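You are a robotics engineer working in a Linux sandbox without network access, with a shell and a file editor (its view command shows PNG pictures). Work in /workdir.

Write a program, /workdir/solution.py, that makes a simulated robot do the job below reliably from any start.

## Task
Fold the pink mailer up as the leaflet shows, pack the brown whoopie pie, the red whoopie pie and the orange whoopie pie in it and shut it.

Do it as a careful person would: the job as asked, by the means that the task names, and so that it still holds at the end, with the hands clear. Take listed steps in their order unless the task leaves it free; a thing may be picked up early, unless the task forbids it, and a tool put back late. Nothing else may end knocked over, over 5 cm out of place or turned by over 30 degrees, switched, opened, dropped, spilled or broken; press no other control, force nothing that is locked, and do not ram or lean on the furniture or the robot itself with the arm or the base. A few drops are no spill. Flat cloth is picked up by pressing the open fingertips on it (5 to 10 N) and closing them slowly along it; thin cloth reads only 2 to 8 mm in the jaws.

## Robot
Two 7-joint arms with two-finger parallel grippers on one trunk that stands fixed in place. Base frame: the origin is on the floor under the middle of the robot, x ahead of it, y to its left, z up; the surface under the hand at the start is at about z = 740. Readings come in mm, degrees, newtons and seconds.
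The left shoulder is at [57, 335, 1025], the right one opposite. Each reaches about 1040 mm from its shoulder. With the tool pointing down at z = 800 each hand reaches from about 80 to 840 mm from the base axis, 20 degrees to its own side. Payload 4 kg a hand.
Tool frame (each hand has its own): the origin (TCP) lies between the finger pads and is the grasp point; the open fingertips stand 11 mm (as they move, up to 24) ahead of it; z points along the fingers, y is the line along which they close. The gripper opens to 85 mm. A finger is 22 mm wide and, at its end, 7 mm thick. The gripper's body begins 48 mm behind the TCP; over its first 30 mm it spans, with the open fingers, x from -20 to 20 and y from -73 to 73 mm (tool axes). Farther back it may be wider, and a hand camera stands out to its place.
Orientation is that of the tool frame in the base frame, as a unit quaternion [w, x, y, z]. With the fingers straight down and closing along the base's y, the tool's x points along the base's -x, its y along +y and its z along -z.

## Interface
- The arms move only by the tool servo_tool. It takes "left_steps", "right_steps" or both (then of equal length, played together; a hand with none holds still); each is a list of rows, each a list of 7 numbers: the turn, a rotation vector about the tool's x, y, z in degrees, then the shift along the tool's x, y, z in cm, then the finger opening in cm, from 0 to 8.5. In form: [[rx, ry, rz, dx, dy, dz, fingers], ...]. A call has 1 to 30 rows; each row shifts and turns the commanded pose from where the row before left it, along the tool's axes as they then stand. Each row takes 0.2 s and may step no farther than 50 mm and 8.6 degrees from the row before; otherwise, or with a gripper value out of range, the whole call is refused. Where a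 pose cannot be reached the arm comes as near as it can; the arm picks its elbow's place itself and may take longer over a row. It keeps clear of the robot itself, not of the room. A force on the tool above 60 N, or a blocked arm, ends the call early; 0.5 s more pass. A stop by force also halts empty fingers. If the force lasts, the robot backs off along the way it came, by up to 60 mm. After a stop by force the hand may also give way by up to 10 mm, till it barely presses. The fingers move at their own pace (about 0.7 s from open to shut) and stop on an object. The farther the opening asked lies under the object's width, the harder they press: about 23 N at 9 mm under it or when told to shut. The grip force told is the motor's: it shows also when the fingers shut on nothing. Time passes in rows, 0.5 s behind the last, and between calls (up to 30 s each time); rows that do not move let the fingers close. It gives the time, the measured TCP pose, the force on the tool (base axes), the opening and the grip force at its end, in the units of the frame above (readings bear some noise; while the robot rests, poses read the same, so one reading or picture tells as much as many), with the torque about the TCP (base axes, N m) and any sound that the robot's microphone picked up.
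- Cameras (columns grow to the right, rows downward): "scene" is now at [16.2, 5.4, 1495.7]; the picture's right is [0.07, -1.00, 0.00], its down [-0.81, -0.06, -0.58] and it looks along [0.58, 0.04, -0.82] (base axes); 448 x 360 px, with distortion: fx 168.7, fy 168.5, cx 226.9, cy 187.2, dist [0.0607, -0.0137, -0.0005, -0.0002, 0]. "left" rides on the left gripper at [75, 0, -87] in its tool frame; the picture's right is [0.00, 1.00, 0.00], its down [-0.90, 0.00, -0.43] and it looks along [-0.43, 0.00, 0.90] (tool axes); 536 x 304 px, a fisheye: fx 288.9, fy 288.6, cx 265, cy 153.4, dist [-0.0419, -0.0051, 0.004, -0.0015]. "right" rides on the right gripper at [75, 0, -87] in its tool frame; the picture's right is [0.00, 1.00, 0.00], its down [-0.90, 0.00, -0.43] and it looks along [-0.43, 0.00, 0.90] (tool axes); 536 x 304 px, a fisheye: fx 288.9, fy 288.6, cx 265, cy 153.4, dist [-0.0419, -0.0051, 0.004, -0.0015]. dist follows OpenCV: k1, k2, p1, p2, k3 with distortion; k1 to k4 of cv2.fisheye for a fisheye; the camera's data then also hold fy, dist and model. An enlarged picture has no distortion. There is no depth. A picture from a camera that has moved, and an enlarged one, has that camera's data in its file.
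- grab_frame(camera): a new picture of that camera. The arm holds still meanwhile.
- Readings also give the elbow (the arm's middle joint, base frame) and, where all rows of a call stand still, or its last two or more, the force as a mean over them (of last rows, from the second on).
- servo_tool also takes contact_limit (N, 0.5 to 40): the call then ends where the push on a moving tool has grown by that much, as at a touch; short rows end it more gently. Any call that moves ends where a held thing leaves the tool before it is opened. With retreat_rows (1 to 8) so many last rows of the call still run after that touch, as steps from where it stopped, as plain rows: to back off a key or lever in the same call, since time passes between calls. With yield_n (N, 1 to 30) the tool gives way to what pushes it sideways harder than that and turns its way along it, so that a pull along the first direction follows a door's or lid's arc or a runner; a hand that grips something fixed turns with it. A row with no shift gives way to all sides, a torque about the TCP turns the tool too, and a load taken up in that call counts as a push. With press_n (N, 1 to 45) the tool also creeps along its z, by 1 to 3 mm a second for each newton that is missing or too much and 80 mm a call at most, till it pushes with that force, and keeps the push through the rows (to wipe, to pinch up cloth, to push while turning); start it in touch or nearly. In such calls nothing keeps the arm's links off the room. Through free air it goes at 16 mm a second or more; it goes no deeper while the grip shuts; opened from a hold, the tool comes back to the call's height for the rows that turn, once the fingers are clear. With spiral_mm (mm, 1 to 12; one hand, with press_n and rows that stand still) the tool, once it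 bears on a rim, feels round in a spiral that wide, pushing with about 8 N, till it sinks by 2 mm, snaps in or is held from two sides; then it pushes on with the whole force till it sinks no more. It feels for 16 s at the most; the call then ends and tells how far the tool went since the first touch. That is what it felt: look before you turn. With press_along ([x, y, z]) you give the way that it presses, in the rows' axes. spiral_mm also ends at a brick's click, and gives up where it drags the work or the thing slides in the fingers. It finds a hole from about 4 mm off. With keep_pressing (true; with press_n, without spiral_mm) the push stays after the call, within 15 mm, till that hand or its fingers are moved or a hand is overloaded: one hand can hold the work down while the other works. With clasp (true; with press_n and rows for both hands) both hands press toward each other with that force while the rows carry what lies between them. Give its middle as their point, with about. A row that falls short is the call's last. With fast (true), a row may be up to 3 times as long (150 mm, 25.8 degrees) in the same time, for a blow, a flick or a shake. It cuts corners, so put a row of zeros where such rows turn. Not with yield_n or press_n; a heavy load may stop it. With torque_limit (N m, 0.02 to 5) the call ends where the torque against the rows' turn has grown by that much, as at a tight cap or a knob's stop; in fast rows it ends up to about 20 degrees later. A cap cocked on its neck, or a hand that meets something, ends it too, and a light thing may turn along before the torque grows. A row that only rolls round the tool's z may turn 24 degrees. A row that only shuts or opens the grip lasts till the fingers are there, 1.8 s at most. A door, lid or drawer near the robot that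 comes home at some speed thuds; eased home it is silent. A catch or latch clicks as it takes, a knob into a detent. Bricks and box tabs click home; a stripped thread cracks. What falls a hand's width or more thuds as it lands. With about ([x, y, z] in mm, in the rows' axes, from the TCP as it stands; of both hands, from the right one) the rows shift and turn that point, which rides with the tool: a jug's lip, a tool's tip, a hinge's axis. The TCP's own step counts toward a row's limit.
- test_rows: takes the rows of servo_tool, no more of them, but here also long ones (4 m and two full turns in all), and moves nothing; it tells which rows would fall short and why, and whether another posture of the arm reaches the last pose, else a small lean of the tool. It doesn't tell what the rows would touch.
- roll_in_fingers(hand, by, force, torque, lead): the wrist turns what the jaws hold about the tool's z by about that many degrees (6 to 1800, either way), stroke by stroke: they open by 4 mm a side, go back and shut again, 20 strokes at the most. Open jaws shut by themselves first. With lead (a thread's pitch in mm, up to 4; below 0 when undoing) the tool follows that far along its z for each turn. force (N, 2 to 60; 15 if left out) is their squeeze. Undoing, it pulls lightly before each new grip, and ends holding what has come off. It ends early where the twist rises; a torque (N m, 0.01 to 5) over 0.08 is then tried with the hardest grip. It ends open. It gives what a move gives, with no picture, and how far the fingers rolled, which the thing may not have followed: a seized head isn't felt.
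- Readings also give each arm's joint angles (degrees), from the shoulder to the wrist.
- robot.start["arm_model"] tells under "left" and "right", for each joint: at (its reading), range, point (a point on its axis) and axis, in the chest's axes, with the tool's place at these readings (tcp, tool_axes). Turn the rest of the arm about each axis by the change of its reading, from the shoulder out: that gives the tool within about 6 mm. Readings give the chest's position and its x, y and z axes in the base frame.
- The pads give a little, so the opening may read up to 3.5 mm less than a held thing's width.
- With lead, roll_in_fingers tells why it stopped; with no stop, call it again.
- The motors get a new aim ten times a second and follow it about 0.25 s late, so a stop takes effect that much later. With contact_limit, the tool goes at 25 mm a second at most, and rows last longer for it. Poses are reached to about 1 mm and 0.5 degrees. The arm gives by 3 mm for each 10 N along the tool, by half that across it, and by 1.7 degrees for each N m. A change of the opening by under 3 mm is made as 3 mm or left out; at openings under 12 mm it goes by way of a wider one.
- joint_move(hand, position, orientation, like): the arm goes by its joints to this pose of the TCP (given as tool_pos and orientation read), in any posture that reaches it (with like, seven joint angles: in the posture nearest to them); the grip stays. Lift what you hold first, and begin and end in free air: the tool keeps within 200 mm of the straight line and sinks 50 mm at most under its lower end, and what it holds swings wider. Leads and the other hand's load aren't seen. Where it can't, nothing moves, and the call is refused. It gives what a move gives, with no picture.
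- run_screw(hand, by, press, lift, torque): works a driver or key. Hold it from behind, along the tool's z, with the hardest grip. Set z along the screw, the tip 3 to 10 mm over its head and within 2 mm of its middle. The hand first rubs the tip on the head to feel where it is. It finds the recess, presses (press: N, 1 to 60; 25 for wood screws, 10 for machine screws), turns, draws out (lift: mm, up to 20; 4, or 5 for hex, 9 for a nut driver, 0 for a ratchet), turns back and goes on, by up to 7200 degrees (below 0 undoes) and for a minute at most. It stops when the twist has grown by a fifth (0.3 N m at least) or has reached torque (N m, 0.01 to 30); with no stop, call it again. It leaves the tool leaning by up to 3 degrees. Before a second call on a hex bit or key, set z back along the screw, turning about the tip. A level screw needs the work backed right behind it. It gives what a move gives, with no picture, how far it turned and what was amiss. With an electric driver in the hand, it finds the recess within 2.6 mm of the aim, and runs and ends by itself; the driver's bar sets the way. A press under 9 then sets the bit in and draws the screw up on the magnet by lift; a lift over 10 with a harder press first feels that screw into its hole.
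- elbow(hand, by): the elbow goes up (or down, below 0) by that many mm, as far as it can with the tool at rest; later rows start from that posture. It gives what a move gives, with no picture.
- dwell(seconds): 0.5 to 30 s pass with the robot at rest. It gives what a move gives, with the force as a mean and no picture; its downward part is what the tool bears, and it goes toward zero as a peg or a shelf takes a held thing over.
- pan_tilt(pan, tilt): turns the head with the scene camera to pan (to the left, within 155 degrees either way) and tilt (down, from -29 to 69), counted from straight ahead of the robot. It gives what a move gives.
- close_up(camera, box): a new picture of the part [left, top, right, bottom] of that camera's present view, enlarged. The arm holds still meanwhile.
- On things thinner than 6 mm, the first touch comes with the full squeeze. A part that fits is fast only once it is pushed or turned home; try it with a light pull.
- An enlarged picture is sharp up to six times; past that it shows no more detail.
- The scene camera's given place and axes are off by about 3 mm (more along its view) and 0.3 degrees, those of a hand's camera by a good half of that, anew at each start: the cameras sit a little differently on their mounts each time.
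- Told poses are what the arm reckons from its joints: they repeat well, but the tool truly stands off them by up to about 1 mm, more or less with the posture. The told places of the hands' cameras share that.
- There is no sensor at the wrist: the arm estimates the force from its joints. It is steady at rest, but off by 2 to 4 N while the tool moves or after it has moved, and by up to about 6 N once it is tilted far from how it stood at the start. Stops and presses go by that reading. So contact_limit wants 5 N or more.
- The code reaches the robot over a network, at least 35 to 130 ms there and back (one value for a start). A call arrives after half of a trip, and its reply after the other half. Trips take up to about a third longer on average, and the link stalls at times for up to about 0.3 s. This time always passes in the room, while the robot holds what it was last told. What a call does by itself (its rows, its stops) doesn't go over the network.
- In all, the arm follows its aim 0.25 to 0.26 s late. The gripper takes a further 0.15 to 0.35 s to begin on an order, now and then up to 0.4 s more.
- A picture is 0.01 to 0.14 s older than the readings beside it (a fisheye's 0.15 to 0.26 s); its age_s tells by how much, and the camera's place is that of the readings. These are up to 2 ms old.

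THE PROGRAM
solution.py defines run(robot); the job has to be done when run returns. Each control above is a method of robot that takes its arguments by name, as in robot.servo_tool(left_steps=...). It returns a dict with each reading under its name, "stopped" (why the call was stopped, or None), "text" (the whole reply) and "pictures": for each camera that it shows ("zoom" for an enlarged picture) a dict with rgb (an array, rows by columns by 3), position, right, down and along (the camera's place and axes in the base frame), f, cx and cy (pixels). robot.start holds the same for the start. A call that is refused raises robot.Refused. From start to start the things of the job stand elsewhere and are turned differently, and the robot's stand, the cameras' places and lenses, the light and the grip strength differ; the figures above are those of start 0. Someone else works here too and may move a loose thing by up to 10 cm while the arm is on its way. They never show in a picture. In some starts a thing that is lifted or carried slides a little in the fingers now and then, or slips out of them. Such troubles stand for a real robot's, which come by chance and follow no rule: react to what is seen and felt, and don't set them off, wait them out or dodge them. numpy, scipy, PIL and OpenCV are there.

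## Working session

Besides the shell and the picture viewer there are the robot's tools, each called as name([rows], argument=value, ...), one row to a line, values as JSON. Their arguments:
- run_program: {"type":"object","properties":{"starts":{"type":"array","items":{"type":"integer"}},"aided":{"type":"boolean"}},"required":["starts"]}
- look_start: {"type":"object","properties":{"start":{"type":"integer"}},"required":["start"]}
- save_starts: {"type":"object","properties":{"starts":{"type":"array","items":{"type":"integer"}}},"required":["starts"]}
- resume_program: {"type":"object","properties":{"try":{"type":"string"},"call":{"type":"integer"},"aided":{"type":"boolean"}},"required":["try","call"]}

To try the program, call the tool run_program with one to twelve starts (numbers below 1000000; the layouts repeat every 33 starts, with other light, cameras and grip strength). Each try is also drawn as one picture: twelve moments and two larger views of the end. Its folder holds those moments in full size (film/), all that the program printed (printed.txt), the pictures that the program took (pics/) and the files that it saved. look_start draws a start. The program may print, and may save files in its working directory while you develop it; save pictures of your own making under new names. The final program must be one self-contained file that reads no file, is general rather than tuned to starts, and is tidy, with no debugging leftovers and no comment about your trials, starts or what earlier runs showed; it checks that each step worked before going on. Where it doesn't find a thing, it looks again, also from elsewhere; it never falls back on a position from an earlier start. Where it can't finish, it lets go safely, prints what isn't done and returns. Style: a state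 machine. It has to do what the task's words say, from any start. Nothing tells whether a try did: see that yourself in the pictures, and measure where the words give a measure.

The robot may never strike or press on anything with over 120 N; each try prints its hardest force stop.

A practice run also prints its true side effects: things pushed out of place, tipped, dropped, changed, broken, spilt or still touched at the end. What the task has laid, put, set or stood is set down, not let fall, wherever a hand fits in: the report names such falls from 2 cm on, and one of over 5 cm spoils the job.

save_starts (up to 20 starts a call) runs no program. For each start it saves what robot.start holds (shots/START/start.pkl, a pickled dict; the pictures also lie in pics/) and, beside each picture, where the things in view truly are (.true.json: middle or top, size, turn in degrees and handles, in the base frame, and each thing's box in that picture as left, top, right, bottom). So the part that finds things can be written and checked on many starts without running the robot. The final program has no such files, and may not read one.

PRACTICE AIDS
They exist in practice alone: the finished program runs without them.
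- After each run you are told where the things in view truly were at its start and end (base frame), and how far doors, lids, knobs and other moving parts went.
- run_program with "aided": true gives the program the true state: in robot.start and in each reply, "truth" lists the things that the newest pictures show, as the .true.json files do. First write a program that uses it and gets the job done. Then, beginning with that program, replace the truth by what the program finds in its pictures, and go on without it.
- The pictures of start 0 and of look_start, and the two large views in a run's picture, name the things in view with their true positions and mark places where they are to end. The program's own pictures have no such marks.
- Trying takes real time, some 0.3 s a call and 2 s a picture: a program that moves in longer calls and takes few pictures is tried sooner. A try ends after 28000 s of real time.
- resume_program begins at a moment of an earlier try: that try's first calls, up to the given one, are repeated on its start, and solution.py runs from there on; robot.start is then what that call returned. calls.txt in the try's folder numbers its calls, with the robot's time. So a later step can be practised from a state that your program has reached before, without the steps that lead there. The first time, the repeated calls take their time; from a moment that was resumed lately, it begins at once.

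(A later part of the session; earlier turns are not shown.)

```bash
cd /workdir; cat dev/lib1.py; cat dev/s1.py; cat dev/m.py; cat dev/mk.sh dev/log.sh
```

```text
import numpy as np, json, time
from scipy.spatial.transform import Rotation as Rot
np.set_printoptions(precision=1,suppress=True,linewidth=200)
def quat(R):
    x,y,z,w=Rot.from_matrix(R).as_quat(); return [w,x,y,z]
def mat(q): return Rot.from_quat([q[1],q[2],q[3],q[0]]).as_matrix()
def rx(a): return Rot.from_euler('x',a,degrees=True).as_matrix()
def ry(a): return Rot.from_euler('y',a,degrees=True).as_matrix()
def rz(a): return Rot.from_euler('z',a,degrees=True).as_matrix()
def sin(a): return np.sin(np.radians(a))
def cos(a): return np.cos(np.radians(a))
def V(*a): return np.array(a,float)
DOWN=np.array([[-1.,0,0],[0,1,0],[0,0,-1]])
D0=rz(90)@DOWN
def tip(w): return np.sqrt(57.5**2-(w/2-5.7)**2)-33.2
H=('left','right')
def swing(l): return Rot.from_rotvec([-l[1],l[0],0],degrees=True).as_matrix()
def frame(q):
    R=swing(q[3:5])@rz(q[5])@np.diag([1.,-1,-1]); return q[:3]-R[:,2]*tip(q[6]),R
SG={'left':-1,'right':1}
OTH={'left':'right','right':'left'}
_log=open('log.txt','w')
def print(*a):
    _log.write(' '.join(str(x) for x in a)+'\n'); _log.flush()
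class Short(Exception): pass
def run(robot):
    try: main(B(robot))
    except Short: print('ABORT')
SHORT={'front wall':'F','back wall':'B','lid':'Lid','right outer wall':'Ro','right wall top':'Rt','right inner wall':'Ri','left outer wall':'Lo','left wall top':'Lt','left inner wall':'Li','right front ear':'Rfe','right back ear':'Rbe','left front ear':'Lfe','left back ear':'Lbe','right lid wing':'Rw','left lid wing':'Lw','tuck flap':'Tuck'}
class B:
    def __init__(s,robot):
        s.r=robot; s.cmd={}; s.T={}; s.n=0; s.take(robot.start)
        if not hasattr(s,'last'): s.take(robot.dwell(seconds=0.5)); s.n+=1
        for h in H: s.sync(h)
        s.set((450,-100),-90)
    def take(s,r):
        if 'left_tool_pos' in r: s.last=r
        for t in r.get('truth') or []: s.T[t['name'].replace('pink mailer','').strip() or 'box']=t
        s.seen=[t['name'].replace('pink mailer','').strip() or 'box' for t in r.get('truth') or []]
        return r
    def pos(s,h): return np.array(s.last[h+'_tool_pos'],float)
    def rot(s,h): return mat(s.last[h+'_orientation'])
    def sync(s,h):
        R=s.rot(h); back=-R[:,2]; n=np.hypot(*back[:2])+1e-12
        lean=back[:2]/n*np.degrees(np.arctan2(n,back[2]))
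        x=swing(lean).T@R[:,0]; psi=np.degrees(np.arctan2(x[1],x[0]))
        ref=s.cmd[h][5] if h in s.cmd else -SG[h]*(-s.last[h+'_joint angles'][6]-35)
        psi+=360*round((ref-psi)/360)
        w=s.cmd[h][6] if h in s.cmd else (min(85,s.last[h+'_width']) if s.last[h+'_width']>3 else 0)
        s.cmd[h]=V(*(s.pos(h)+R[:,2]*tip(w)),*lean,psi,w)
    def box(s):
        t=s.T['box']; ys=[]
        for k in ('front wall','back wall','left outer wall','right outer wall','lid'):
            if k in s.seen:
                a=s.T[k]['axis']; ys.append((np.degrees(np.arctan2(a[1],a[0]))-t['yaw']+45)%90-45)
        s.set(t['centre'],t['yaw']+(np.clip(np.mean(ys),-.5,.5) if ys else 0))
    def set(s,c,yaw): s.c=np.array([c[0],c[1],740.]); s.Rb=rz(yaw); s.yaw=yaw
    def W(s,p): return s.c+s.Rb@np.array(p,float)
    def L(s,p): return s.Rb.T@(np.array(p,float)-s.c)
    def tip(s,h): return s.L(s.pos(h)+s.rot(h)[:,2]*tip(s.last[h+'_width']))
    def F(s,h): return s.Rb.T@s.last[h+'_contact_force']
    def go(s,step=45,turn=8,tag=None,free=False,**kw):
        ways={h:list(kw.pop(h)) for h in H if h in kw}
        m=max(len(w) for w in ways.values()); rows={h:[] for h in ways}; cur={h:s.cmd[h] for h in ways}
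        for k in range(m):
            seg={h:ways[h][min(k,len(ways[h])-1)] for h in ways}
            n=1
            for h in ways:
                d=seg[h]-cur[h]; ang=np.hypot(*d[3:5])+abs(d[5])
                n=int(max(n,np.ceil(np.linalg.norm(d[:3])/step-1e-6),np.ceil(ang/turn-1e-6)))
            for h in ways:
                p,R=frame(cur[h])
                for i in range(1,n+1):
                    q=cur[h]+(seg[h]-cur[h])*i/n; p2,R2=frame(q)
                    rows[h].append([float(x) for x in (*Rot.from_matrix(R.T@R2).as_rotvec(degrees=True),*(R.T@(p2-p)/10),q[6]/10)])
                    p,R=p2,R2
                cur[h]=seg[h]
        n=len(rows[h])
        for i in range(0,n,30):
            r=s.take(s.r.servo_tool(**{h+'_steps':rows[h][i:i+30] for h in rows},**kw)); s.n+=1
            extra=[l for l in r['text'].split('\n') if not l.startswith(('left_','right_','t:','chest','head pan','left joints allow','right joints allow'))]
            if extra and not (r['stopped'] and 'contact_limit' in kw): print('   TEXT',extra)
            if any('reach' in l for l in extra): print(r['left_joint angles'],r['right_joint angles']); raise Short()
            if r['stopped']: break
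        for h in rows:
            s.cmd[h]=cur[h]
            err=s.Rb.T@(s.pos(h)-frame(s.cmd[h])[0])
            if r['stopped'] or 'press_n' in kw or free: s.sync(h)
            if tag is not None: print(s.n,tag,h[0],'t%.0f'%r['t'],'tip',s.tip(h),'err',err,'F',s.F(h),'w',r[h+'_width'],r[h+'_grip_force'],'q7',r[h+'_joint angles'][6],(r['stopped'] or '')[:30])
        return r
    def P(s,h,p,lean=(0,0),spin=0,w=0):
        psi=s.yaw-90-SG[h]*spin
        lo=-215 if h=='left' else -145
        return V(*s.W(p),*(s.Rb[:2,:2]@lean),(psi-lo)%360+lo,w)
    def up(s,h,dz,w=None):
        q=s.cmd[h]+[0,0,dz,0,0,0,0]
        if w is not None: q[6]=w
        return q
    def look(s,cam='scene',box=None):
        r=s.r.grab_frame(camera=cam) if box is None else s.r.close_up(camera=cam,box=box)
        s.take(r); s.n+=1
        return r
    def zoom(s,p,half=170):
        c=s.scene if hasattr(s,'scene') else s.look()['pictures']['scene']; s.scene=c
        d=s.W(p)-c['position']; z=d@c['along']; u=c['cx']+c['f']*(d@c['right'])/z; v=c['cy']+c['f']*(d@c['down'])/z; k=c['f']*half/z
        return s.look(box=[int(u-k),int(v-.8*k),int(u+k),int(v+.8*k)])
    def see(s,tag='',p=(0,20,30),half=230):
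        s.zoom(p,half); t=s.T['box']
        print(s.n,'   ',tag,'box',t['centre'] if 'box' in s.seen else '?',t['yaw'],t['tilt'],' '.join('%s=%.0f'%(SHORT.get(k,k),v['now']) for k,v in sorted(s.T.items()) if 'now' in v and abs(v['now'])>0.5 and k in s.seen))
    def wait(s,t): s.take(s.r.dwell(seconds=t)); s.n+=1
    def down(s,h): return list(s.rot(h).T@[0,0,-1.])
    def hold(s,h,p,lean,spin=0,N=25,w=0,high=90):
        s.go(**{h:[s.P(h,[*p,high],lean,spin,w)]},free=True)
        s.go(**{h:[s.P(h,[*p,18],lean,spin,w)]})
        s.go(**{h:[s.P(h,[*p,-5],lean,spin,w)]},contact_limit=6,step=4)
        s.go(**{h:[s.cmd[h]]*6},press_n=N,keep_pressing=True,press_along=s.down(h),tag='hold')
    def joints(s): print('   q',s.last['left_joint angles'],s.last['right_joint angles'])
    def support(s,h,n,lean,spin,w=0):
        R=s.Rb.T@frame(s.P(h,[0,0,0],lean,spin,w))[1]; m=R.T@n
        return max(11*abs(m[0])+(w/2+6.5)*abs(m[1]),7.5*abs(m[0])+(w/2+13)*abs(m[1])-5*m[2])
    def touch(s,h,p,n,lean,spin,w=0):
        return s.P(h,V(*p)-V(*n)*s.support(h,V(*n),lean,spin,w),lean,spin,w)
    def test(s,h,way):
        p,R=frame(s.cmd[h]); rows=[]; cur=s.cmd[h]
        for g in way:
            n=int(np.ceil((np.hypot(*(g-cur)[3:5])+abs(g[5]-cur[5]))/60+1e-6))
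            for i in range(1,n+1):
                q=cur+(g-cur)*i/n; p2,R2=frame(q)
                rows.append([float(x) for x in (*Rot.from_matrix(R.T@R2).as_rotvec(degrees=True),*(R.T@(p2-p)/10),q[6]/10)]); p,R=p2,R2
            cur=g
        s.n+=1
        return s.r.test_rows(**{h+'_steps':rows})['text']
R,L='right','left'
def cage(b,turn,goal,diag):
    b.look(); b.box(); c0=b.c.copy(); y0=b.yaw
    def at(m,z): return {h:[b.P(h,[SG[h]*(154+m),SG[h]*diag*(64+m),z],(0,0),180)] for h in H}
    b.go(**at(12,70),free=True); b.go(**at(12,10))
    b.go(**at(12,0),step=4)
    b.go(**at(1,0),step=4,tag='in')
    way={h:[] for h in H}; n=int(max(abs(turn)/4,np.linalg.norm(V(*goal,740)-c0)/12,1))
    for k in range(1,n+1):
        b.set(c0+(V(*goal,740)-c0)*k/n,y0+turn*k/n)
        for h in H: way[h]+=at(1,0)[h]
    b.go(**way,tag='moved')
    b.go(**{h:at(6,0)[h]+at(12,70)[h] for h in H},free=True)
    b.see('want %s %.1f'%(goal,y0+turn)); b.box()
def preload(b,h,at,N):
    b.go(**{h:[at(9,45)]},free=True); b.go(**{h:[at(9,8)]}); b.go(**{h:[at(9,-1.8),at(5,-1.8)]},step=4)
    n=at(1,0)[:3]-at(0,0)[:3]; f0=b.last[h+'_contact_force']@n; d=5
    while d>-20:
        f=b.last[h+'_contact_force']@n
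        if f>N-.7: break
        d-=np.clip((N-f)/1.4,1,4); b.go(**{h:[at(d,-1.8)]},step=2)
    print('preload',h,'d %.1f f0 %.1f f %.1f'%(d,f0,f),b.tip(h))
    return d
def wall(b,h,s,X,th,r,lean,spin):
    n=V(0,-s*sin(th),cos(th))
    return b.touch(h,V(X,s*(51.5+r*cos(th)),1.5+r*sin(th))-1.5*n,n,lean,spin)
def wall_angle(b,h,s,lean,spin,th):
    t=b.tip(h); y=s*t[1]-51.5; z=t[2]-1.5
    return np.degrees(np.arctan2(z,y)+np.arcsin((1.5+b.support(h,V(0,-s*sin(th),cos(th)),lean,spin))/np.hypot(y,z)))
def overfold(b,h,s,X,lean,spin,out,goal=156):
    th=goal
    b.go(**{h:[wall(b,h,s,X,a,47,lean,spin) for a in np.linspace(100,goal,6)]},step=10)
    for _ in range(6):
        a=wall_angle(b,h,s,lean,spin,goal); print('  overfold %.1f'%a,b.F(h))
        if a>goal-1 or np.linalg.norm(b.F(h))>40: break
        th+=min(6,(goal-a)*1.4); b.go(**{h:[wall(b,h,s,X,th,47,lean,spin)]},step=3)
    b.see('over'); b.wait(8)
    b.go(**{h:[wall(b,h,s,X,a,47,l,spin) for a,l in zip(np.linspace(goal,65,6),np.linspace(lean,out,6))]},step=15)
def back(b):
    ln=(78,0); sp=180; hl=(-20,-52)
    b.go(left=[b.P(L,[-30,-95,70],hl,90)],right=[b.P(R,[130,230,80],ln,sp)],free=True)
    b.go(left=[b.P(L,[-30,-95,14],hl,90)],right=[b.P(R,[115,222,48],ln,sp)])
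    b.go(left=[b.P(L,[-30,-95,-12],hl,90)],step=3,tag='seesaw'); b.see(); b.joints()
    b.go(right=[b.P(R,[64,222,48],ln,sp)],step=15,tag='under')
    b.go(left=[b.P(L,[-30,-95,15],hl,90)],step=4)
    b.hold(L,(0,-18),hl,90,N=30,high=40); b.see('held'); b.box()
    def arc(th,r,X,ln,off): return b.P(R,[X,51.5+r*cos(th)+off*sin(th),1.5+r*sin(th)-off*cos(th)],ln,sp)
    b.go(right=[arc(th,r,X,l,12) for th,r,X,l in ((25,177,64,ln),(40,177,64,ln),(55,177,64,(70,5)),(70,170,60,(60,10)),(85,165,55,(50,20)),(92,120,35,(30,25)))],step=15); b.see('92')
    b.go(right=[wall(b,R,1,0,90,47,(0,28),180)],step=15,tag='down'); b.see('down')
    overfold(b,R,1,0,(0,20),180,(15,35))
    b.go(left=[b.up(L,40)],right=[b.up(R,0)+[20,0,0,0,0,0,0]],free=True)
    b.go(right=[b.P(R,[200,100,120],(30,10),180),b.P(R,[200,15,120],(45,-5),0)],left=[b.P(L,[0,-130,80],(-18,-34),0)],free=True)
    b.see('free'); b.box()
def front(b,held=False):
    if not held: b.hold(R,(80,22),(45,-5),0,N=30,high=70)
    b.see('held'); b.box()
    X=45; l0=V(-18,-34); l1=V(-18,-18)
    b.go(left=[b.P(L,[X,-140,30],l0,0),b.P(L,[X,-122,-20],l0,0),b.P(L,[X,-109,-20],l0,0)],tag='below')
    b.go(left=[wall(b,L,-1,X,a,48,l0+(l1-l0)*np.clip((a-45)/45,0,1),0) for a in range(0,91,10)],step=6,tag='up'); b.see('90'); b.box()
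    overfold(b,L,-1,X,l1,0,l1)
    b.go(left=[b.P(L,[X,-100,45],l1,0)],right=[b.up(R,90)],free=True); b.see('front done'); b.box()
def shove(b,d):
    b.go(left=[b.P(L,[0,-80,15],(0,0),0,85)],right=[b.P(R,[220,0,150],(30,0),0)])
    b.go(left=[b.P(L,[0,-66+d,15],(0,0),0,85)],step=8)
    b.go(left=[b.P(L,[0,-90+d,15],(0,0),0,85),b.P(L,[-100,-90+d,130],(-30,-15),0,0)],free=True)
    b.see('shoved',(0,20+d,30)); b.box()
def brace(b,o):
    g=SG[o]
    b.hold(o,(g*42,3),(g*13,-15),-25,N=25,high=110); b.see('held'); b.box()
def ears(b,h):
    o=OTH[h]; g=SG[h]
    b.go(**{h:[b.P(h,[g*200,0,120],(g*50,0),90)]})
    brace(b,o)
    for s,ln,sp in ((-1,(g*50,0),90),(1,(g*50,-8),90)):
        def at(a):
            n=V(-g*sin(a),s*cos(a),0); r=np.interp(a,(100,140),(32,39))
            return b.touch(h,V(g*(100+r*cos(a)),s*(r*sin(a)-51.5),17)-1.5*n,n,ln,sp)
        b.go(**{h:[b.P(h,[g*205,-s*100,70],ln,sp),b.P(h,[g*180,-s*125,35],ln,sp),b.P(h,[g*135,-s*122,17],ln,sp)]},free=True)
        b.go(**{h:[b.P(h,[g*128,-s*95,17],ln,sp)]+[at(a) for a in (*range(-15,121,15),135,145,155)]},step=8,tag='ear'); b.see('over'); b.wait(6)
        b.go(**{h:[at(a) for a in (120,95,70)]+[b.P(h,[g*150,-s*20,25],ln,sp),b.P(h,[g*190,-s*20,70],ln,sp)]},step=15); b.see('rest')
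def lift(b,h):
    g=SG[h]; E=121.4; see=lambda t:b.see(t,(g*120,0,30),150)
    def at(th,r,l=0): return b.P(h,[g*(103.3+r*cos(th)+1.5*sin(th)+11*cos(l)),np.interp(th,(20,50),(28,0)),r*sin(th)-.3-11*sin(l)],(g*l,0),90)
    b.go(**{h:[at(12,E+14)]},free=True)
    for last in (0,1):
        b.go(**{h:[at(3,E+8)]}); b.go(**{h:[at(0,E+5)]},step=3); b.go(**{h:[at(0,E-5)]},step=2,tag='pre')
        if not last: b.go(**{h:[at(7,E-5),at(7,E+12)]},step=3)
    b.go(**{h:[at(4,116),at(9,116,20),at(15,114,38),at(22,106,45)]},step=3,turn=4,tag='lift'); see('22')
    b.go(**{h:[at(30,95,45),at(40,85,45),at(55,66,45)]},step=6,tag='lift'); see('55')
    b.go(**{h:[at(70,52,45),at(80,48,45),at(90,48,45)]},step=6,tag='lift'); see('90')
    b.wait(5)
    def over(f):
        n=V(-g*cos(f),0,-sin(f))
        return b.touch(h,V(g*(103.3-38*sin(f)),0,59.5+38*cos(f)+4*sin(f))-1.5*n,n,(g*np.interp(f,(0,60),(45,25)),0),90)
    b.go(**{h:[over(f) for f in range(0,46,15)]},step=6,tag='over'); see('45')
    b.go(**{h:[over(f) for f in range(55,86,10)]},step=6,tag='over'); see('85'); b.wait(6)
    b.go(**{h:[over(f) for f in range(70,-1,-20)]+[b.P(h,[g*215,0,80],(g*45,0),90)]},step=15); see('rest')
def roll(b,h):
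    g=SG[h]; Y=3; see=lambda t:b.see(t,(g*90,0,30),130)
    def jaw(x,z,l,w,ly=None): return b.P(h,[g*(x-w/2*cos(l)),Y,z+w/2*sin(l)],(g*l,-12*(1-l/50)),0,w)
    b.go(**{h:[jaw(225,55,50,0),jaw(225,50,50,48)]},free=True)
    b.go(**{h:[jaw(200,36,50,48),jaw(160,38,50,48)]},step=10,tag='in'); see('in')
    b.go(**{h:[jaw(130,46,50,48),jaw(104.8,47,50,48)]},step=5,tag='up'); see('up')
    b.go(**{h:[jaw(104.8,46,22,45)]},turn=4,tag='turn'); see('turn')
    b.go(**{h:[jaw(104.8,46,0,42)]},turn=4,tag='turn'); see('flat')
    b.go(**{h:[jaw(104.8,33,0,39),jaw(104.8,22,0,33)]},step=3,tag='down'); see('down')
    b.go(**{h:[jaw(104.8,20,0,w) for w in (29,25,21,17,17)]},tag='close'); see('close')
    b.go(**{h:[jaw(104.8,20,0,w) for w in (13,13,10,10)]+[b.P(h,[g*100,Y,20],(0,-12),0,0)]*4},tag='shut'); see('shut')
def seat(b,h):
    g=SG[h]; l=(0,-12)
    b.go(**{h:[b.up(h,0,22)]*2},tag='open'); b.see('open',(g*90,0,30),130)
    b.go(**{h:[b.P(h,[g*100,3,85],l,0,22),b.P(h,[g*98,3,85],l,0,0),b.P(h,[g*98,3,70],l,0,0)]})
    b.go(**{h:[b.P(h,[g*98,3,57],l,0,0)]},step=3,tag='press'); b.go(**{h:[b.up(h,40)]}); b.see('seated',(g*90,0,30),130)
def main(b):
    b.go(left=[b.up(L,130),b.P(L,[-240,28,130],(0,0),90)],right=[b.P(R,[100,0,130],(13,-15),-25)],free=True)
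    brace(b,R); lift(b,L); roll(b,L); seat(b,L)
    b.go(right=[b.up(R,130),b.P(R,[250,0,200],(20,0),0)],left=[b.up(L,80)],free=True)
    b.look(); c=V(*b.T['brown whoopie pie']['centre']); p=b.L(c); print(b.T['brown whoopie pie'])
    b.go(left=[b.P(L,p+[0,-25,90],(0,0),0,85)]); b.look('left'); b.look('left',[180,40,350,210])
#!/bin/bash
cd /workdir; cat dev/lib1.py dev/s1.py dev/m.py > solution.py; python3 -m py_compile solution.py
#!/bin/bash
cd /workdir; d=$(ls -d runs/*/ | sort -V | tail -${1:-1} | head -1); echo $d; cut -c1-${2:-220} $d/log.txt; tail -5 $d/printed.txt
```

```bash
cd /workdir; dev/log.sh 1 260; ls runs/042_start17 runs/042_start17/pics | tail -50; tail -30 runs/042_start17/calls.txt | cut -c1-200
```

```text
runs/042_start17/
   TEXT ['stops so far: 1, the hardest at 67 N', 'stopped in row 3 (right hand): the force on the tool passed its limit at 67 N (the readings are from after the stop); the commanded pose is now the measured one']
   TEXT ['stops so far: 1, the hardest at 67 N']
5 hold r t309 tip [41.5  7.1 62.3] err [-0.1  0.3 -0.7] F [ 4.2 -2.5 24.7] w 0.0 17.0 q7 103.0 
7     held box [499.0, -178.0, 741.0] -90.0 0 B=89 F=91 Lbe=86 Lfe=85 Lw=1 Lid=-20 Rfe=90 Ri=85 Ro=90 Rt=94
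   TEXT ['stops so far: 1, the hardest at 67 N']
   TEXT ['stops so far: 1, the hardest at 67 N']
   TEXT ['stops so far: 1, the hardest at 67 N']
   TEXT ['stops so far: 1, the hardest at 67 N']
11 pre l t316 tip [-235.1   28.9    0.3] err [-4.2  0.8  0.6] F [-8.  -1.8  5.8] w 0.0 17.2 q7 37.2 
   TEXT ['stops so far: 1, the hardest at 67 N']
   TEXT ['stops so far: 1, the hardest at 67 N']
   TEXT ['stops so far: 1, the hardest at 67 N']
   TEXT ['stops so far: 1, the hardest at 67 N']
15 pre l t323 tip [-235.3   29.3    0.2] err [-4.4  1.2  0.5] F [-7.8 -1.7  6. ] w 0.0 17.5 q7 37.4 
   TEXT ['stops so far: 1, the hardest at 67 N']
16 lift l t327 tip [-209.9   26.7   29.8] err [ 0.   0.5 -1.8] F [-0.2  2.2 -0.4] w 0.0 17.3 q7 68.2 
17     22 box [499.0, -178.0, 741.0] -90.0 0 B=89 F=91 Lbe=86 Lfe=85 Li=8 Lw=1 Lo=16 Lt=9 Lid=-20 Rt=94
   TEXT ['stops so far: 1, the hardest at 67 N']
18 lift l t330 tip [-150.2   -0.4   44.9] err [-0.1 -0.5 -1.1] F [ 0.3 -1.6  1.5] w 0.0 16.7 q7 62.3 
19     55 box [500.0, -178.0, 741.0] -90.0 0 B=89 F=91 Lbe=87 Lfe=88 Lw=1 Lo=54 Lid=-20 Rfe=90 Rt=94
   TEXT ['stops so far: 1, the hardest at 67 N']
20 lift l t333 tip [-112.3   -0.1   39.1] err [ 0.3 -0.1 -0.8] F [-1.6  0.6  1.3] w 0.0 17.1 q7 60.0 
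21     90 box [500.0, -178.0, 741.0] -90.0 0 B=89 F=91 Lbe=90 Lfe=90 Li=-1 Lw=1 Lo=90 Lid=-20 Rfe=90 Rt=94
   TEXT ['stops so far: 1, the hardest at 67 N']
23 over l t342 tip [-79.7   0.   93.1] err [-0.2  0.   0.8] F [0.5 0.3 1.8] w 0.0 17.5 q7 45.4 
24     45 box [500.0, -178.0, 741.0] -90.0 0 B=89 F=91 Lbe=90 Lfe=90 Li=13 Lw=1 Lo=90 Lt=30 Lid=-20 Rfe=90 Rt=94
   TEXT ['stops so far: 1, the hardest at 67 N']
25 over l t344 tip [-67.1  -0.3  77.2] err [-1.1 -0.3  5.2] F [-6.6 -3.  13.3] w 0.0 17.1 q7 41.1 
26     85 box [500.0, -178.0, 741.0] -90.0 0 B=89 F=91 Lbe=90 Lfe=90 Li=7 Lw=1 Lo=90 Lt=59 Lid=-20 Rfe=90 Rt=94
   TEXT ['stops so far: 1, the hardest at 67 N']
29     rest box [500.0, -178.0, 741.0] -90.0 0 B=89 F=91 Lbe=87 Lfe=87 Li=2 Lw=1 Lo=51 Lt=33 Lid=-20 Rfe=90 Rt=94
   TEXT ['stops so far: 1, the hardest at 67 N']
   TEXT ['stops so far: 1, the hardest at 67 N']
31 in l t361 tip [-145.4    3.1   56.2] err [-0.7  0.1 -0.1] F [0.8 1.6 1.5] w 48.3 0.3 q7 122.3 
32     in box [500.0, -178.0, 741.0] -90.0 0 B=89 F=91 Lbe=87 Lfe=88 Li=2 Lw=1 Lo=64 Lt=33 Lid=-20 Rfe=90 Rt=94
   TEXT ['stops so far: 1, the hardest at 67 N']
33 up l t364 tip [-90.8   3.6  65.6] err [-1.3  0.6  0.2] F [-0.3 -0.5  1.4] w 48.3 0.0 q7 117.3 
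34     up box [500.0, -178.0, 741.0] -90.0 0 B=89 F=91 Lbe=90 Lfe=90 Li=5 Lw=1 Lo=90 Lt=46 Lid=-20 Rfe=90 Rt=94
   TEXT ['stops so far: 1, the hardest at 67 N']
35 turn l t368 tip [-85.    3.7  65. ] err [-1.2  0.7 10.1] F [-5.1 -1.6 18.6] w 47.6 7.9 q7 99.6 
36     turn box [500.0, -178.0, 741.0] -90.0 0 B=89 F=89 Lbe=89 Lfe=89 Li=5 Lw=1 Lo=88 Lt=68 Lid=-20 Rfe=89 Rt=94
   TEXT ['stops so far: 1, the hardest at 67 N']
37 turn l t370 tip [-88.8   6.4  53. ] err [-4.9  3.5  6.2] F [-8.9 -0.4 11.7] w 47.6 5.6 q7 95.5 
38     flat box [500.0, -178.0, 741.0] -90.0 0 B=89 F=87 Lbe=89 Lfe=89 Li=5 Lw=1 Lo=87 Lt=74 Lid=-20 Rfe=89 Rt=94
   TEXT ['stops so far: 1, the hardest at 67 N']
39 down l t373 tip [-89.3   5.8  31.3] err [-1.2  3.   7.8] F [-0.3  0.9  9.6] w 44.9 6.0 q7 94.2 
40     down box [501.0, -178.0, 741.0] -91.0 0 B=89 F=90 Lbe=90 Lfe=90 Li=8 Lw=1 Lo=90 Lt=98 Lid=-20 Rfe=89 Rt=94
   TEXT ['stops so far: 1, the hardest at 67 N', 'stopped in row 5 (left hand): the held thing left the tool; the commanded pose is now the measured one']
41 close l t375 tip [-92.3   4.5  30.6] err [3.8 1.6 8.6] F [ 0.2 -1.4  4.6] w 42.1 1.5 q7 92.7 stopped in row 5 (left hand): 
42     close box [501.0, -178.0, 741.0] -90.0 0 B=89 F=91 Lbe=89 Lfe=89 Li=6 Lw=1 Lo=89 Lt=98 Lid=-20 Rfe=89 Rt=94
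   TEXT ['stops so far: 1, the hardest at 67 N']
43 shut l t382 tip [-97.    5.   24.9] err [3.  2.1 3.7] F [ 4.5 -0.1  8.3] w 37.5 4.8 q7 93.3 
44     shut box [500.0, -178.0, 741.0] -90.0 0 B=89 F=91 Lbe=89 Lfe=89 Li=10 Lw=1 Lo=88 Lt=99 Lid=-20 Rfe=89 Rt=94
   TEXT ['stops so far: 1, the hardest at 67 N']
45 open l t389 tip [-97.1   4.5  27.5] err [2.8 1.6 6.4] F [ 0.4 -0.2  3.4] w 36.3 5.9 q7 93.4 
46     open box [501.0, -178.0, 741.0] -90.0 0 B=89 F=91 Lbe=89 Lfe=89 Li=7 Lw=1 Lo=88 Lt=98 Lid=-20 Rfe=89 Rt=94
   TEXT ['stops so far: 1, the hardest at 67 N', 'stopped in row 4 (left hand): the held thing left the tool; the commanded pose is now the measured one']
   TEXT ['stops so far: 1, the hardest at 67 N']
48 press l t393 tip [-97.8   3.7  61.2] err [0.3 0.8 3.7] F [-0.2 -1.1  9.9] w 30.4 11.8 q7 96.5 
   TEXT ['stops so far: 1, the hardest at 67 N']
50     seated box [501.0, -177.0, 742.0] -90.0 0 B=89 F=91 Lbe=87 Lfe=88 Li=2 Lw=1 Lo=63 Lt=69 Lid=-20 Rfe=89 Rt=94
   TEXT ['stops so far: 1, the hardest at 67 N']
{'name': 'brown whoopie pie', 'centre': [658.0, 90.0, 766.0], 'size': [53.0, 53.0, 33.0], 'yaw': 121.0, 'tilt': 0, 'foot_top_z': [750.0, 783.0]}
   TEXT ['stops so far: 1, the hardest at 67 N']
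film
film.png
log.txt
pics
printed.txt
solution.py

runs/042_start17/pics:
195_zoom.json
195_zoom.png
202_scene.json
202_scene.png
203_zoom.json
203_zoom.png
214_zoom.json
214_zoom.png
216_zoom.json
216_zoom.png
218_zoom.json
218_zoom.png
221_zoom.json
221_zoom.png
224_zoom.json
224_zoom.png
227_zoom.json
227_zoom.png
230_zoom.json
230_zoom.png
233_zoom.json
233_zoom.png
235_zoom.json
235_zoom.png
237_zoom.json
237_zoom.png
239_zoom.json
239_zoom.png
241_zoom.json
241_zoom.png
243_zoom.json
243_zoom.png
246_zoom.json
246_zoom.png
250_zoom.json
250_zoom.png
252_scene.json
252_scene.png
254_left.json
254_left.png
255_zoom.json
255_zoom.png
183 344.6 s close_up
184 351.2 s dwell
185 354.7 s servo_tool
186 354.8 s close_up
187 358.5 s servo_tool
188 360.8 s servo_tool
189 360.9 s close_up
190 364.2 s servo_tool
191 364.4 s close_up
192 367.5 s servo_tool
193 367.6 s close_up
194 370.0 s servo_tool
195 370.2 s close_up
196 372.7 s servo_tool
197 372.9 s close_up
198 374.9 s servo_tool
199 375.1 s close_up
200 382.1 s servo_tool
201 382.2 s close_up
202 388.9 s servo_tool
203 389.1 s close_up
204 390.3 s servo_tool
205 392.7 s servo_tool
206 393.6 s servo_tool
207 393.7 s close_up
208 396.3 s servo_tool
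209 396.5 s grab_frame
210 398.9 s servo_tool
211 399.0 s grab_frame
212 399.1 s close_up
```

```bash
cd /workdir; dev/log.sh 3 260 | tail -40; cat dev/clear.py; cat dev/mont.py
```

```text
17     over box [500.0, -179.0, 741.0] -88.0 0 B=86 F=88 Lbe=-38 Lfe=-38 Lid=-20 Rbe=86 Rfe=147
20     rest box [500.0, -179.0, 741.0] -88.0 0 B=86 F=86 Lbe=-38 Lfe=-38 Lid=-20 Rfe=87
26 hold r t168 tip [42.7  3.3  5.6] err [ 0.   0.1 -0.9] F [ 4.  -3.8 26.3] w 0.0 16.9 q7 118.9 
27     held box [499.0, -178.0, 741.0] -88.0 0 B=86 F=86 Lid=-20 Rbe=86 Rfe=87 Rw=1
29 ear l t176 tip [-70.7  22.8  17.2] err [-0.2  0.2  0.2] F [-1.2 -1.2  2. ] w 0.0 21.8 q7 62.4 
30     over box [499.0, -178.0, 741.0] -88.0 0 B=87 F=86 Lbe=148 Lfe=-38 Rbe=86 Rfe=87
33     rest box [499.0, -178.0, 741.0] -88.0 0 B=86 F=86 Lw=1 Lid=-20 Rbe=86 Rfe=87
35 ear l t195 tip [-74.9 -19.4  18. ] err [-3.9  2.1  1. ] F [-7.9  0.8  4.6] w 0.0 21.6 q7 64.1 
36     over box [499.0, -178.0, 741.0] -88.0 0 B=86 F=88 Lbe=87 Lfe=144 Rbe=86 Rfe=87
39     rest box [499.0, -178.0, 741.0] -88.0 0 B=86 F=87 Lfe=85 Lid=-20 Rbe=86 Rfe=87
45 hold l t222 tip [-42.    2.8   6.2] err [-0.2  0.  -0.9] F [-5.9 -6.4 26. ] w 0.0 16.9 q7 105.0 
46     held box [500.0, -179.0, 741.0] -88.0 0 B=86 F=87 Lbe=87 Lfe=85 Lw=1 Lid=-20 Rw=1
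50 pre r t227 tip [235.1  27.7  -0.1] err [ 4.2 -0.3  0.2] F [ 4.6 -0.3  0.1] w 0.0 17.0 q7 62.1 
54 pre r t234 tip [235.4  27.7  -0. ] err [ 4.5 -0.3  0.3] F [6.3 1.5 1.6] w 0.0 16.6 q7 61.7 
55 lift r t238 tip [210.2  26.2  31.4] err [ 0.3 -0.  -0.3] F [0.  0.4 0.6] w 0.0 17.1 q7 98.5 
56     22 box [500.0, -179.0, 741.0] -88.0 0 B=86 F=87 Lbe=87 Lfe=85 Lid=-20 Rbe=86 Ri=8 Ro=16 Rt=9
57 lift r t242 tip [150.4   0.   45.8] err [ 0.2 -0.  -0.2] F [-0.3  0.5  1.4] w 0.0 18.5 q7 92.2 
58     55 box [499.0, -178.0, 741.0] -90.0 0 B=86 F=87 Lbe=87 Lfe=85 Lo=1 Rbe=86 Rfe=87 Ri=-4 Rw=1 Ro=54 Rt=-2
59 lift r t244 tip [112.6   0.2  39.9] err [ 0.   0.1 -0. ] F [0.  0.4 1.4] w 0.0 22.0 q7 89.2 
60     90 box [499.0, -178.0, 741.0] -90.0 0 B=86 F=87 Lbe=87 Lfe=85 Lo=1 Rbe=89 Rfe=89 Ri=-4 Rw=1 Ro=89 Rt=-3
62 over r t254 tip [79.7  0.  93.5] err [ 0.1 -0.2  1.2] F [-0.4  0.3  2. ] w 0.0 17.0 q7 74.5 
63     45 box [499.0, -179.0, 741.0] -90.0 0 B=86 F=87 Lbe=87 Lfe=85 Lo=1 Rbe=90 Rfe=90 Ri=16 Rw=1 Ro=90 Rt=27
64 over r t256 tip [65.7  0.6 73.5] err [-0.2  0.4  1.5] F [-0.7  1.4  3.6] w 0.0 17.2 q7 68.5 
65     85 box [499.0, -179.0, 741.0] -90.0 0 B=86 F=87 Lbe=87 Lfe=85 Lo=1 Rbe=90 Rfe=90 Ri=15 Rw=1 Ro=90 Rt=62
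68     rest box [499.0, -179.0, 741.0] -90.0 0 B=86 F=87 Lbe=87 Lfe=85 Lw=1 Lo=1 Lid=-20 Ri=3 Ro=51 Rt=35
70 in r t272 tip [144.4   2.7  55.7] err [-0.2 -0.4 -0.6] F [-0.6 -0.5  2.2] w 48.1 0.2 q7 164.2 
71     in box [499.0, -179.0, 741.0] -90.0 0 B=86 F=87 Lbe=87 Lfe=85 Lo=1 Rbe=86 Rfe=87 Ri=3 Rw=1 Ro=64 Rt=35
72 up r t275 tip [90.   3.5 64.6] err [ 0.6  0.5 -0.7] F [-0.8  0.2  3. ] w 48.1 0.0 q7 157.4 
73     up box [499.0, -179.0, 741.0] -90.0 0 B=86 F=87 Lbe=87 Lfe=85 Lo=1 Rbe=90 Rfe=90 Ri=5 Rw=1 Ro=90 Rt=48
74 turn r t278 tip [84.2  3.3 53.5] err [ 0.2  0.3 -1. ] F [-0.4  1.   3. ] w 45.5 0.7 q7 130.4 
75     turn box [499.0, -179.0, 741.0] -90.0 0 B=86 F=87 Lbe=87 Lfe=85 Lo=1 Rbe=90 Rfe=90 Ri=11 Rw=1 Ro=90 Rt=79
76 turn r t280 tip [84.3  2.9 45.6] err [ 0.4 -0.  -0.4] F [2.2 0.5 1.7] w 42.8 1.0 q7 104.6 
77     flat box [499.0, -179.0, 741.0] -90.0 0 B=86 F=87 Lbe=87 Lfe=85 Lo=1 Rbe=90 Rfe=90 Ri=17 Rw=1 Ro=90 Rt=98
78 down r t282 tip [88.4  3.5 22.1] err [0.1 0.5 0. ] F [0.8 0.9 2.3] w 34.0 1.5 q7 101.9 
79     down box [499.0, -179.0, 741.0] -90.0 0 B=86 F=87 Lbe=87 Lfe=85 Lo=1 Rbe=90 Rfe=90 Ri=48 Rw=1 Ro=90 Rt=99
80 close r t285 tip [95.6  3.2 20.3] err [-0.5  0.3  0.2] F [-1.7  0.3  2.9] w 21.2 14.1 q7 103.2 
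81     close box [499.0, -179.0, 741.0] -90.0 0 B=86 F=87 Lbe=87 Lfe=85 Lo=1 Rbe=89 Rfe=89 Ri=78 Rw=1 Ro=89 Rt=87
82 shut r t287 tip [100.5   3.4  20.6] err [0.5 0.3 0.9] F [-0.7 -1.7  4.6] w 9.9 26.7 q7 103.2 
83     shut box [499.0, -179.0, 741.0] -90.0 0 B=86 F=87 Lbe=87 Lfe=85 Lo=1 Rbe=90 Rfe=90 Ri=107 Rw=1 Ro=90 Rt=73
85     open box [499.0, -179.0, 741.0] -90.0 0 B=86 F=87 Lbe=87 Lfe=85 Lo=1 Rbe=89 Rfe=89 Ri=101 Rw=1 Ro=90 Rt=78
import numpy as np, cv2
from scipy.spatial.transform import Rotation as Rot
from scipy.spatial import cKDTree
def V(*a): return np.array(a,float)
def tip(w): return np.sqrt(57.5**2-(w/2-5.7)**2)-33.2
def rz(a): return Rot.from_euler('z',a,degrees=True).as_matrix()
def swing(l): return Rot.from_rotvec([-l[1],l[0],0],degrees=True).as_matrix()
def sin(a): return np.sin(np.radians(a))
def cos(a): return np.cos(np.radians(a))
def rect(x0,x1,y0,y1): return [(x0,y0),(x1,y0),(x1,y1),(x0,y1)]
PAN={'base':(None,None,None,rect(-103.3,103.3,-51.5,51.5)),
 'F':('base',(0,-51.5),(0,-1),rect(-100,100,-109.3,-51.5)),
 'B':('base',(0,51.5),(0,1),rect(-100,100,51.5,109.7)),
 'Lid':('B',(0,109.7),(0,1),rect(-93,93,109.7,209)),
 'Tuck':('Lid',(0,209),(0,1),[(-87.5,209),(87.5,209),(87.5,243),(82,255),(70,260.5),(-70,260.5),(-82,255),(-87.5,243)])}
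for n,g in (('R',1),('L',-1)):
    m=lambda P:[(g*x,y) for x,y in P]
    PAN[n+'o']=('base',(g*103.3,0),(g,0),m(rect(103.3,161.3,-53,53)))
    PAN[n+'t']=(n+'o',(g*161.3,0),(g,0),m(rect(161.3,168,-49,49)))
    PAN[n+'i']=(n+'t',(g*168,0),(g,0),m([(168,-49),(224.7,-46),(224.7,-9),(227,-9),(227,9),(224.7,9),(224.7,46),(168,49)]))
    for e,p,s in (('fe','F',-1),('be','B',1)):
        PAN[n+e]=(p,(g*100,0),(g,0),m([(100,s*55),(147.5,s*55),(147.5,s*92),(122,s*107.5),(100,s*107.5)]))
    PAN[n+'w']=('Lid',(g*92,0),(g,0),m([(92,112),(110,116),(126,126),(137,140),(141,153),(141,185),(92,203)]))
def poses(A):
    T={}
    for k,(par,p,d,_) in PAN.items():
        if par is None: T[k]=(np.eye(3),np.zeros(3)); continue
        R=Rot.from_rotvec(V(d[1],-d[0],0)*A.get(k,0),degrees=True).as_matrix(); c=V(*p,1.5); R0,t0=T[par]
        T[k]=(R0@R,R0@(c-R@c)+t0)
    return T
def boxpts(lo,hi,s=2.5):
    ax=[np.linspace(a,b,max(2,int(abs(b-a)/s)+1)) for a,b in zip(lo,hi)]
    G=np.stack(np.meshgrid(*ax,indexing='ij'),-1); m=np.ones(G.shape[:3],bool); m[1:-1,1:-1,1:-1]=False
    return G[m]
def link(a,b,r,hx):
    a,b=V(*a),V(*b); L=np.linalg.norm(b-a); u=(b-a)/L; n=V(-u[1],u[0]); P=boxpts((-hx,-r*.7,-r),(hx,L+r*.7,r),3)
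    return np.c_[P[:,0],a+P[:,1:2]*u+P[:,2:3]*n]
_h={}
def hand(w):
    if w in _h: return _h[w]
    t=tip(w); o={}; a=np.arcsin((w/2-5.7)/57.5)-np.arcsin(-5.7/57.5)
    d=V(25,20); kn=V(30.6,-81)+V(d[0]*np.cos(a)+d[1]*np.sin(a),-d[0]*np.sin(a)+d[1]*np.cos(a))
    for s,n in ((1,'+'),(-1,'-')):
        f=V(1,s,1)
        o['pad'+n]=np.r_[boxpts((-11,w/2,t-37),(11,w/2+6.5,t),2),boxpts((-7.5,w/2+6,t-37),(7.5,w/2+13,t-5),2)]*f
        o['foll'+n]=link((w/2+7,t-43),(w/2+25,t-47),6,13.5)*f
        o['coup'+n]=np.r_[link((w/2+25,t-47),kn,6,8),link(kn,(30.6,-81),6,6)]*f
        o['knuck'+n]=link((w/2+7,t-43),(12.7,t-43-(t+33.2)),6,19.5)*f
    th=np.linspace(0,2*np.pi,60); 
    o['body']=np.r_[boxpts((-12,-43,-101),(12,43,-68),4),np.concatenate([np.c_[r*np.cos(th),r*np.sin(th),np.full(60,z)] for r,z in [(15,-101),(27,-101)]+[(38,z) for z in range(-101,-330,-6)]])]
    o['side']=boxpts((-53,-16,-119),(-29,16,-83),3)
    o['cam']=boxpts((-13,-14,-26),(13,14,0),3)@Rot.from_euler('y',-25.5,degrees=True).as_matrix().T+V(75,0,-87)
    o['white']=boxpts((37,-48,-166),(82,48,-141),4)
    _h[w]=o; return o
def place(h,p,lean=(0,0),spin=0,w=0):
    R=swing(lean)@rz(-90-(1 if h=='right' else -1)*spin)@np.diag([1.,-1,-1]); t=V(*p)-R[:,2]*tip(w)
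    return {k:v@R.T+t for k,v in hand(w).items()}
def pdist(P,poly):
    poly=np.array(poly,float); a=poly; e=np.roll(poly,-1,0)-a; D=P[:,None,:2]-a
    u=np.clip((D*e).sum(-1)/(e*e).sum(-1),0,1); d=np.linalg.norm(D-u[...,None]*e,axis=-1).min(1)
    y=P[:,1:2]; c=((a[:,1]>y)!=(a[:,1]+e[:,1]>y))&(P[:,:1]<a[:,0]+(y-a[:,1])*e[:,0]/(e[:,1]+1e-12))
    d=np.where(c.sum(1)%2==1,0,d); z=abs(P[:,2]-1.5)-1.5
    return np.where(d>0,np.hypot(d,np.maximum(z,0)),z)
def clear(H,A,lim=8,other=None,table=True):
    T=poses(A); out=[]; names=np.concatenate([[k]*len(v) for k,v in H.items()]); P=np.concatenate(list(H.values()))
    for k,(R,t) in T.items():
        Q=(P-t)@R; m=abs(Q[:,2])<lim+4
        if m.any():
            d=pdist(Q[m],PAN[k][3]); i=d.argmin()
            if d[i]<lim:
                out.append('%s:%s'%(k,','.join('%s %.1f'%(n,d[names[m]==n].min()) for n in sorted(set(names[m][d<lim])))))
    if table and P[:,2].min()<lim: out.append('table:%s %.1f'%(names[P[:,2].argmin()],P[:,2].min()))
    if other:
        d,_=cKDTree(np.concatenate(list(other.values()))).query(P); out.append('hands:%s %.0f'%(names[d.argmin()],d.min()))
    return ' | '.join(out)
def draw(Hs,A,s=1.4,extra=()):
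    T=poses(A); ims=[]
    for ax,org in (((0,1),(230,250)),((0,2),(230,330)),((1,2),(230,330))):
        im=np.full((int(400*s),int(460*s),3),255,np.uint8); f=lambda P:np.c_[(P[:,ax[0]]+org[0])*s,(org[1]-P[:,ax[1]])*s].round().astype(np.int32)
        for H,col in zip(Hs,((120,120,255),(60,170,60),(200,200,0))):
            for v in H.values(): 
                o=im.copy(); cv2.fillConvexPoly(o,cv2.convexHull(f(v)),col); im=cv2.addWeighted(im,.6,o,.4,0)
        for k,(R,t) in T.items():
            P=np.array(PAN[k][3],float); cv2.polylines(im,[f(np.c_[P,np.full(len(P),1.5)]@R.T+t)],True,(200,0,100),1,cv2.LINE_AA)
        for P in extra: cv2.polylines(im,[cv2.convexHull(f(P))],True,(120,60,0),1,cv2.LINE_AA)
        ims.append(im)
    return np.hstack(ims)
def save(ims):
    from PIL import Image
    Image.fromarray(np.vstack(ims)).save('/workdir/view/a.png')
import sys,glob,numpy as np,cv2
from PIL import Image
# mont.py run cols pattern... -> view/a.png
def last(): return sorted(glob.glob('runs/*/'),key=lambda s:int(s.split('/')[1].split('_')[0]))[-1]
if __name__=='__main__':
    d=last() if sys.argv[1]=='-' else glob.glob(f'runs/{int(sys.argv[1]):03d}_*/')[0]
    cols=int(sys.argv[2]); fs=[]
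    for p in sys.argv[3:]: fs+=sorted(glob.glob(d+'pics/'+p+'.png')) or sorted(glob.glob(d+p+'.png'))
    ims=[np.array(Image.open(f).convert('RGB')) for f in fs]
    h=max(i.shape[0] for i in ims); w=max(i.shape[1] for i in ims)
    rows=(len(ims)+cols-1)//cols
    M=np.zeros((rows*h,cols*w,3),np.uint8)
    for k,(i,f) in enumerate(zip(ims,fs)):
        i=i.copy(); cv2.putText(i,f.split('/')[-1][:-4],(3,14),0,0.5,(255,255,0),1)
        M[k//cols*h:k//cols*h+i.shape[0],k%cols*w:k%cols*w+i.shape[1]]=i
    if M.shape[1]>1500: M=cv2.resize(M,None,fx=1500/M.shape[1],fy=1500/M.shape[1],interpolation=cv2.INTER_AREA)
    Image.fromarray(M).save('view/a.png'); print(d,len(fs),M.shape)
```

```bash
cd /workdir; python3 dev/mont.py 42 4 '203_zoom' '221_zoom' '224_zoom' '227_zoom' '230_zoom' '233_zoom' '235_zoom' '237_zoom' '239_zoom' '243_zoom' '250_zoom' '255_zoom'; head -c 3000 runs/042_start17/calls.txt | tail -c 300; sed -n 157,166p runs/042_start17/calls.txt
```

```text
runs/042_start17/ 12 (1125, 1500, 3)
75.5 s close_up
131 277.7 s servo_tool
132 277.9 s close_up
133 279.7 s servo_tool
134 279.9 s close_up
135 282.3 s servo_tool
136 282.5 s close_up
137 284.7 s servo_tool
138 284.9 s close_up
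139 287.1 s servo_tool
140 287.3 s close_up
141 289.3 s servo_tool
142 289.5 s close_up
143 289.6 s grab_fra157 297.7 s close_up
158 303.5 s servo_tool
159 304.7 s servo_tool
160 306.2 s servo_tool
161 307.3 s servo_tool
162 309.2 s servo_tool
163 309.3 s grab_frame
164 309.5 s close_up
165 311.5 s servo_tool
166 312.3 s servo_tool
```

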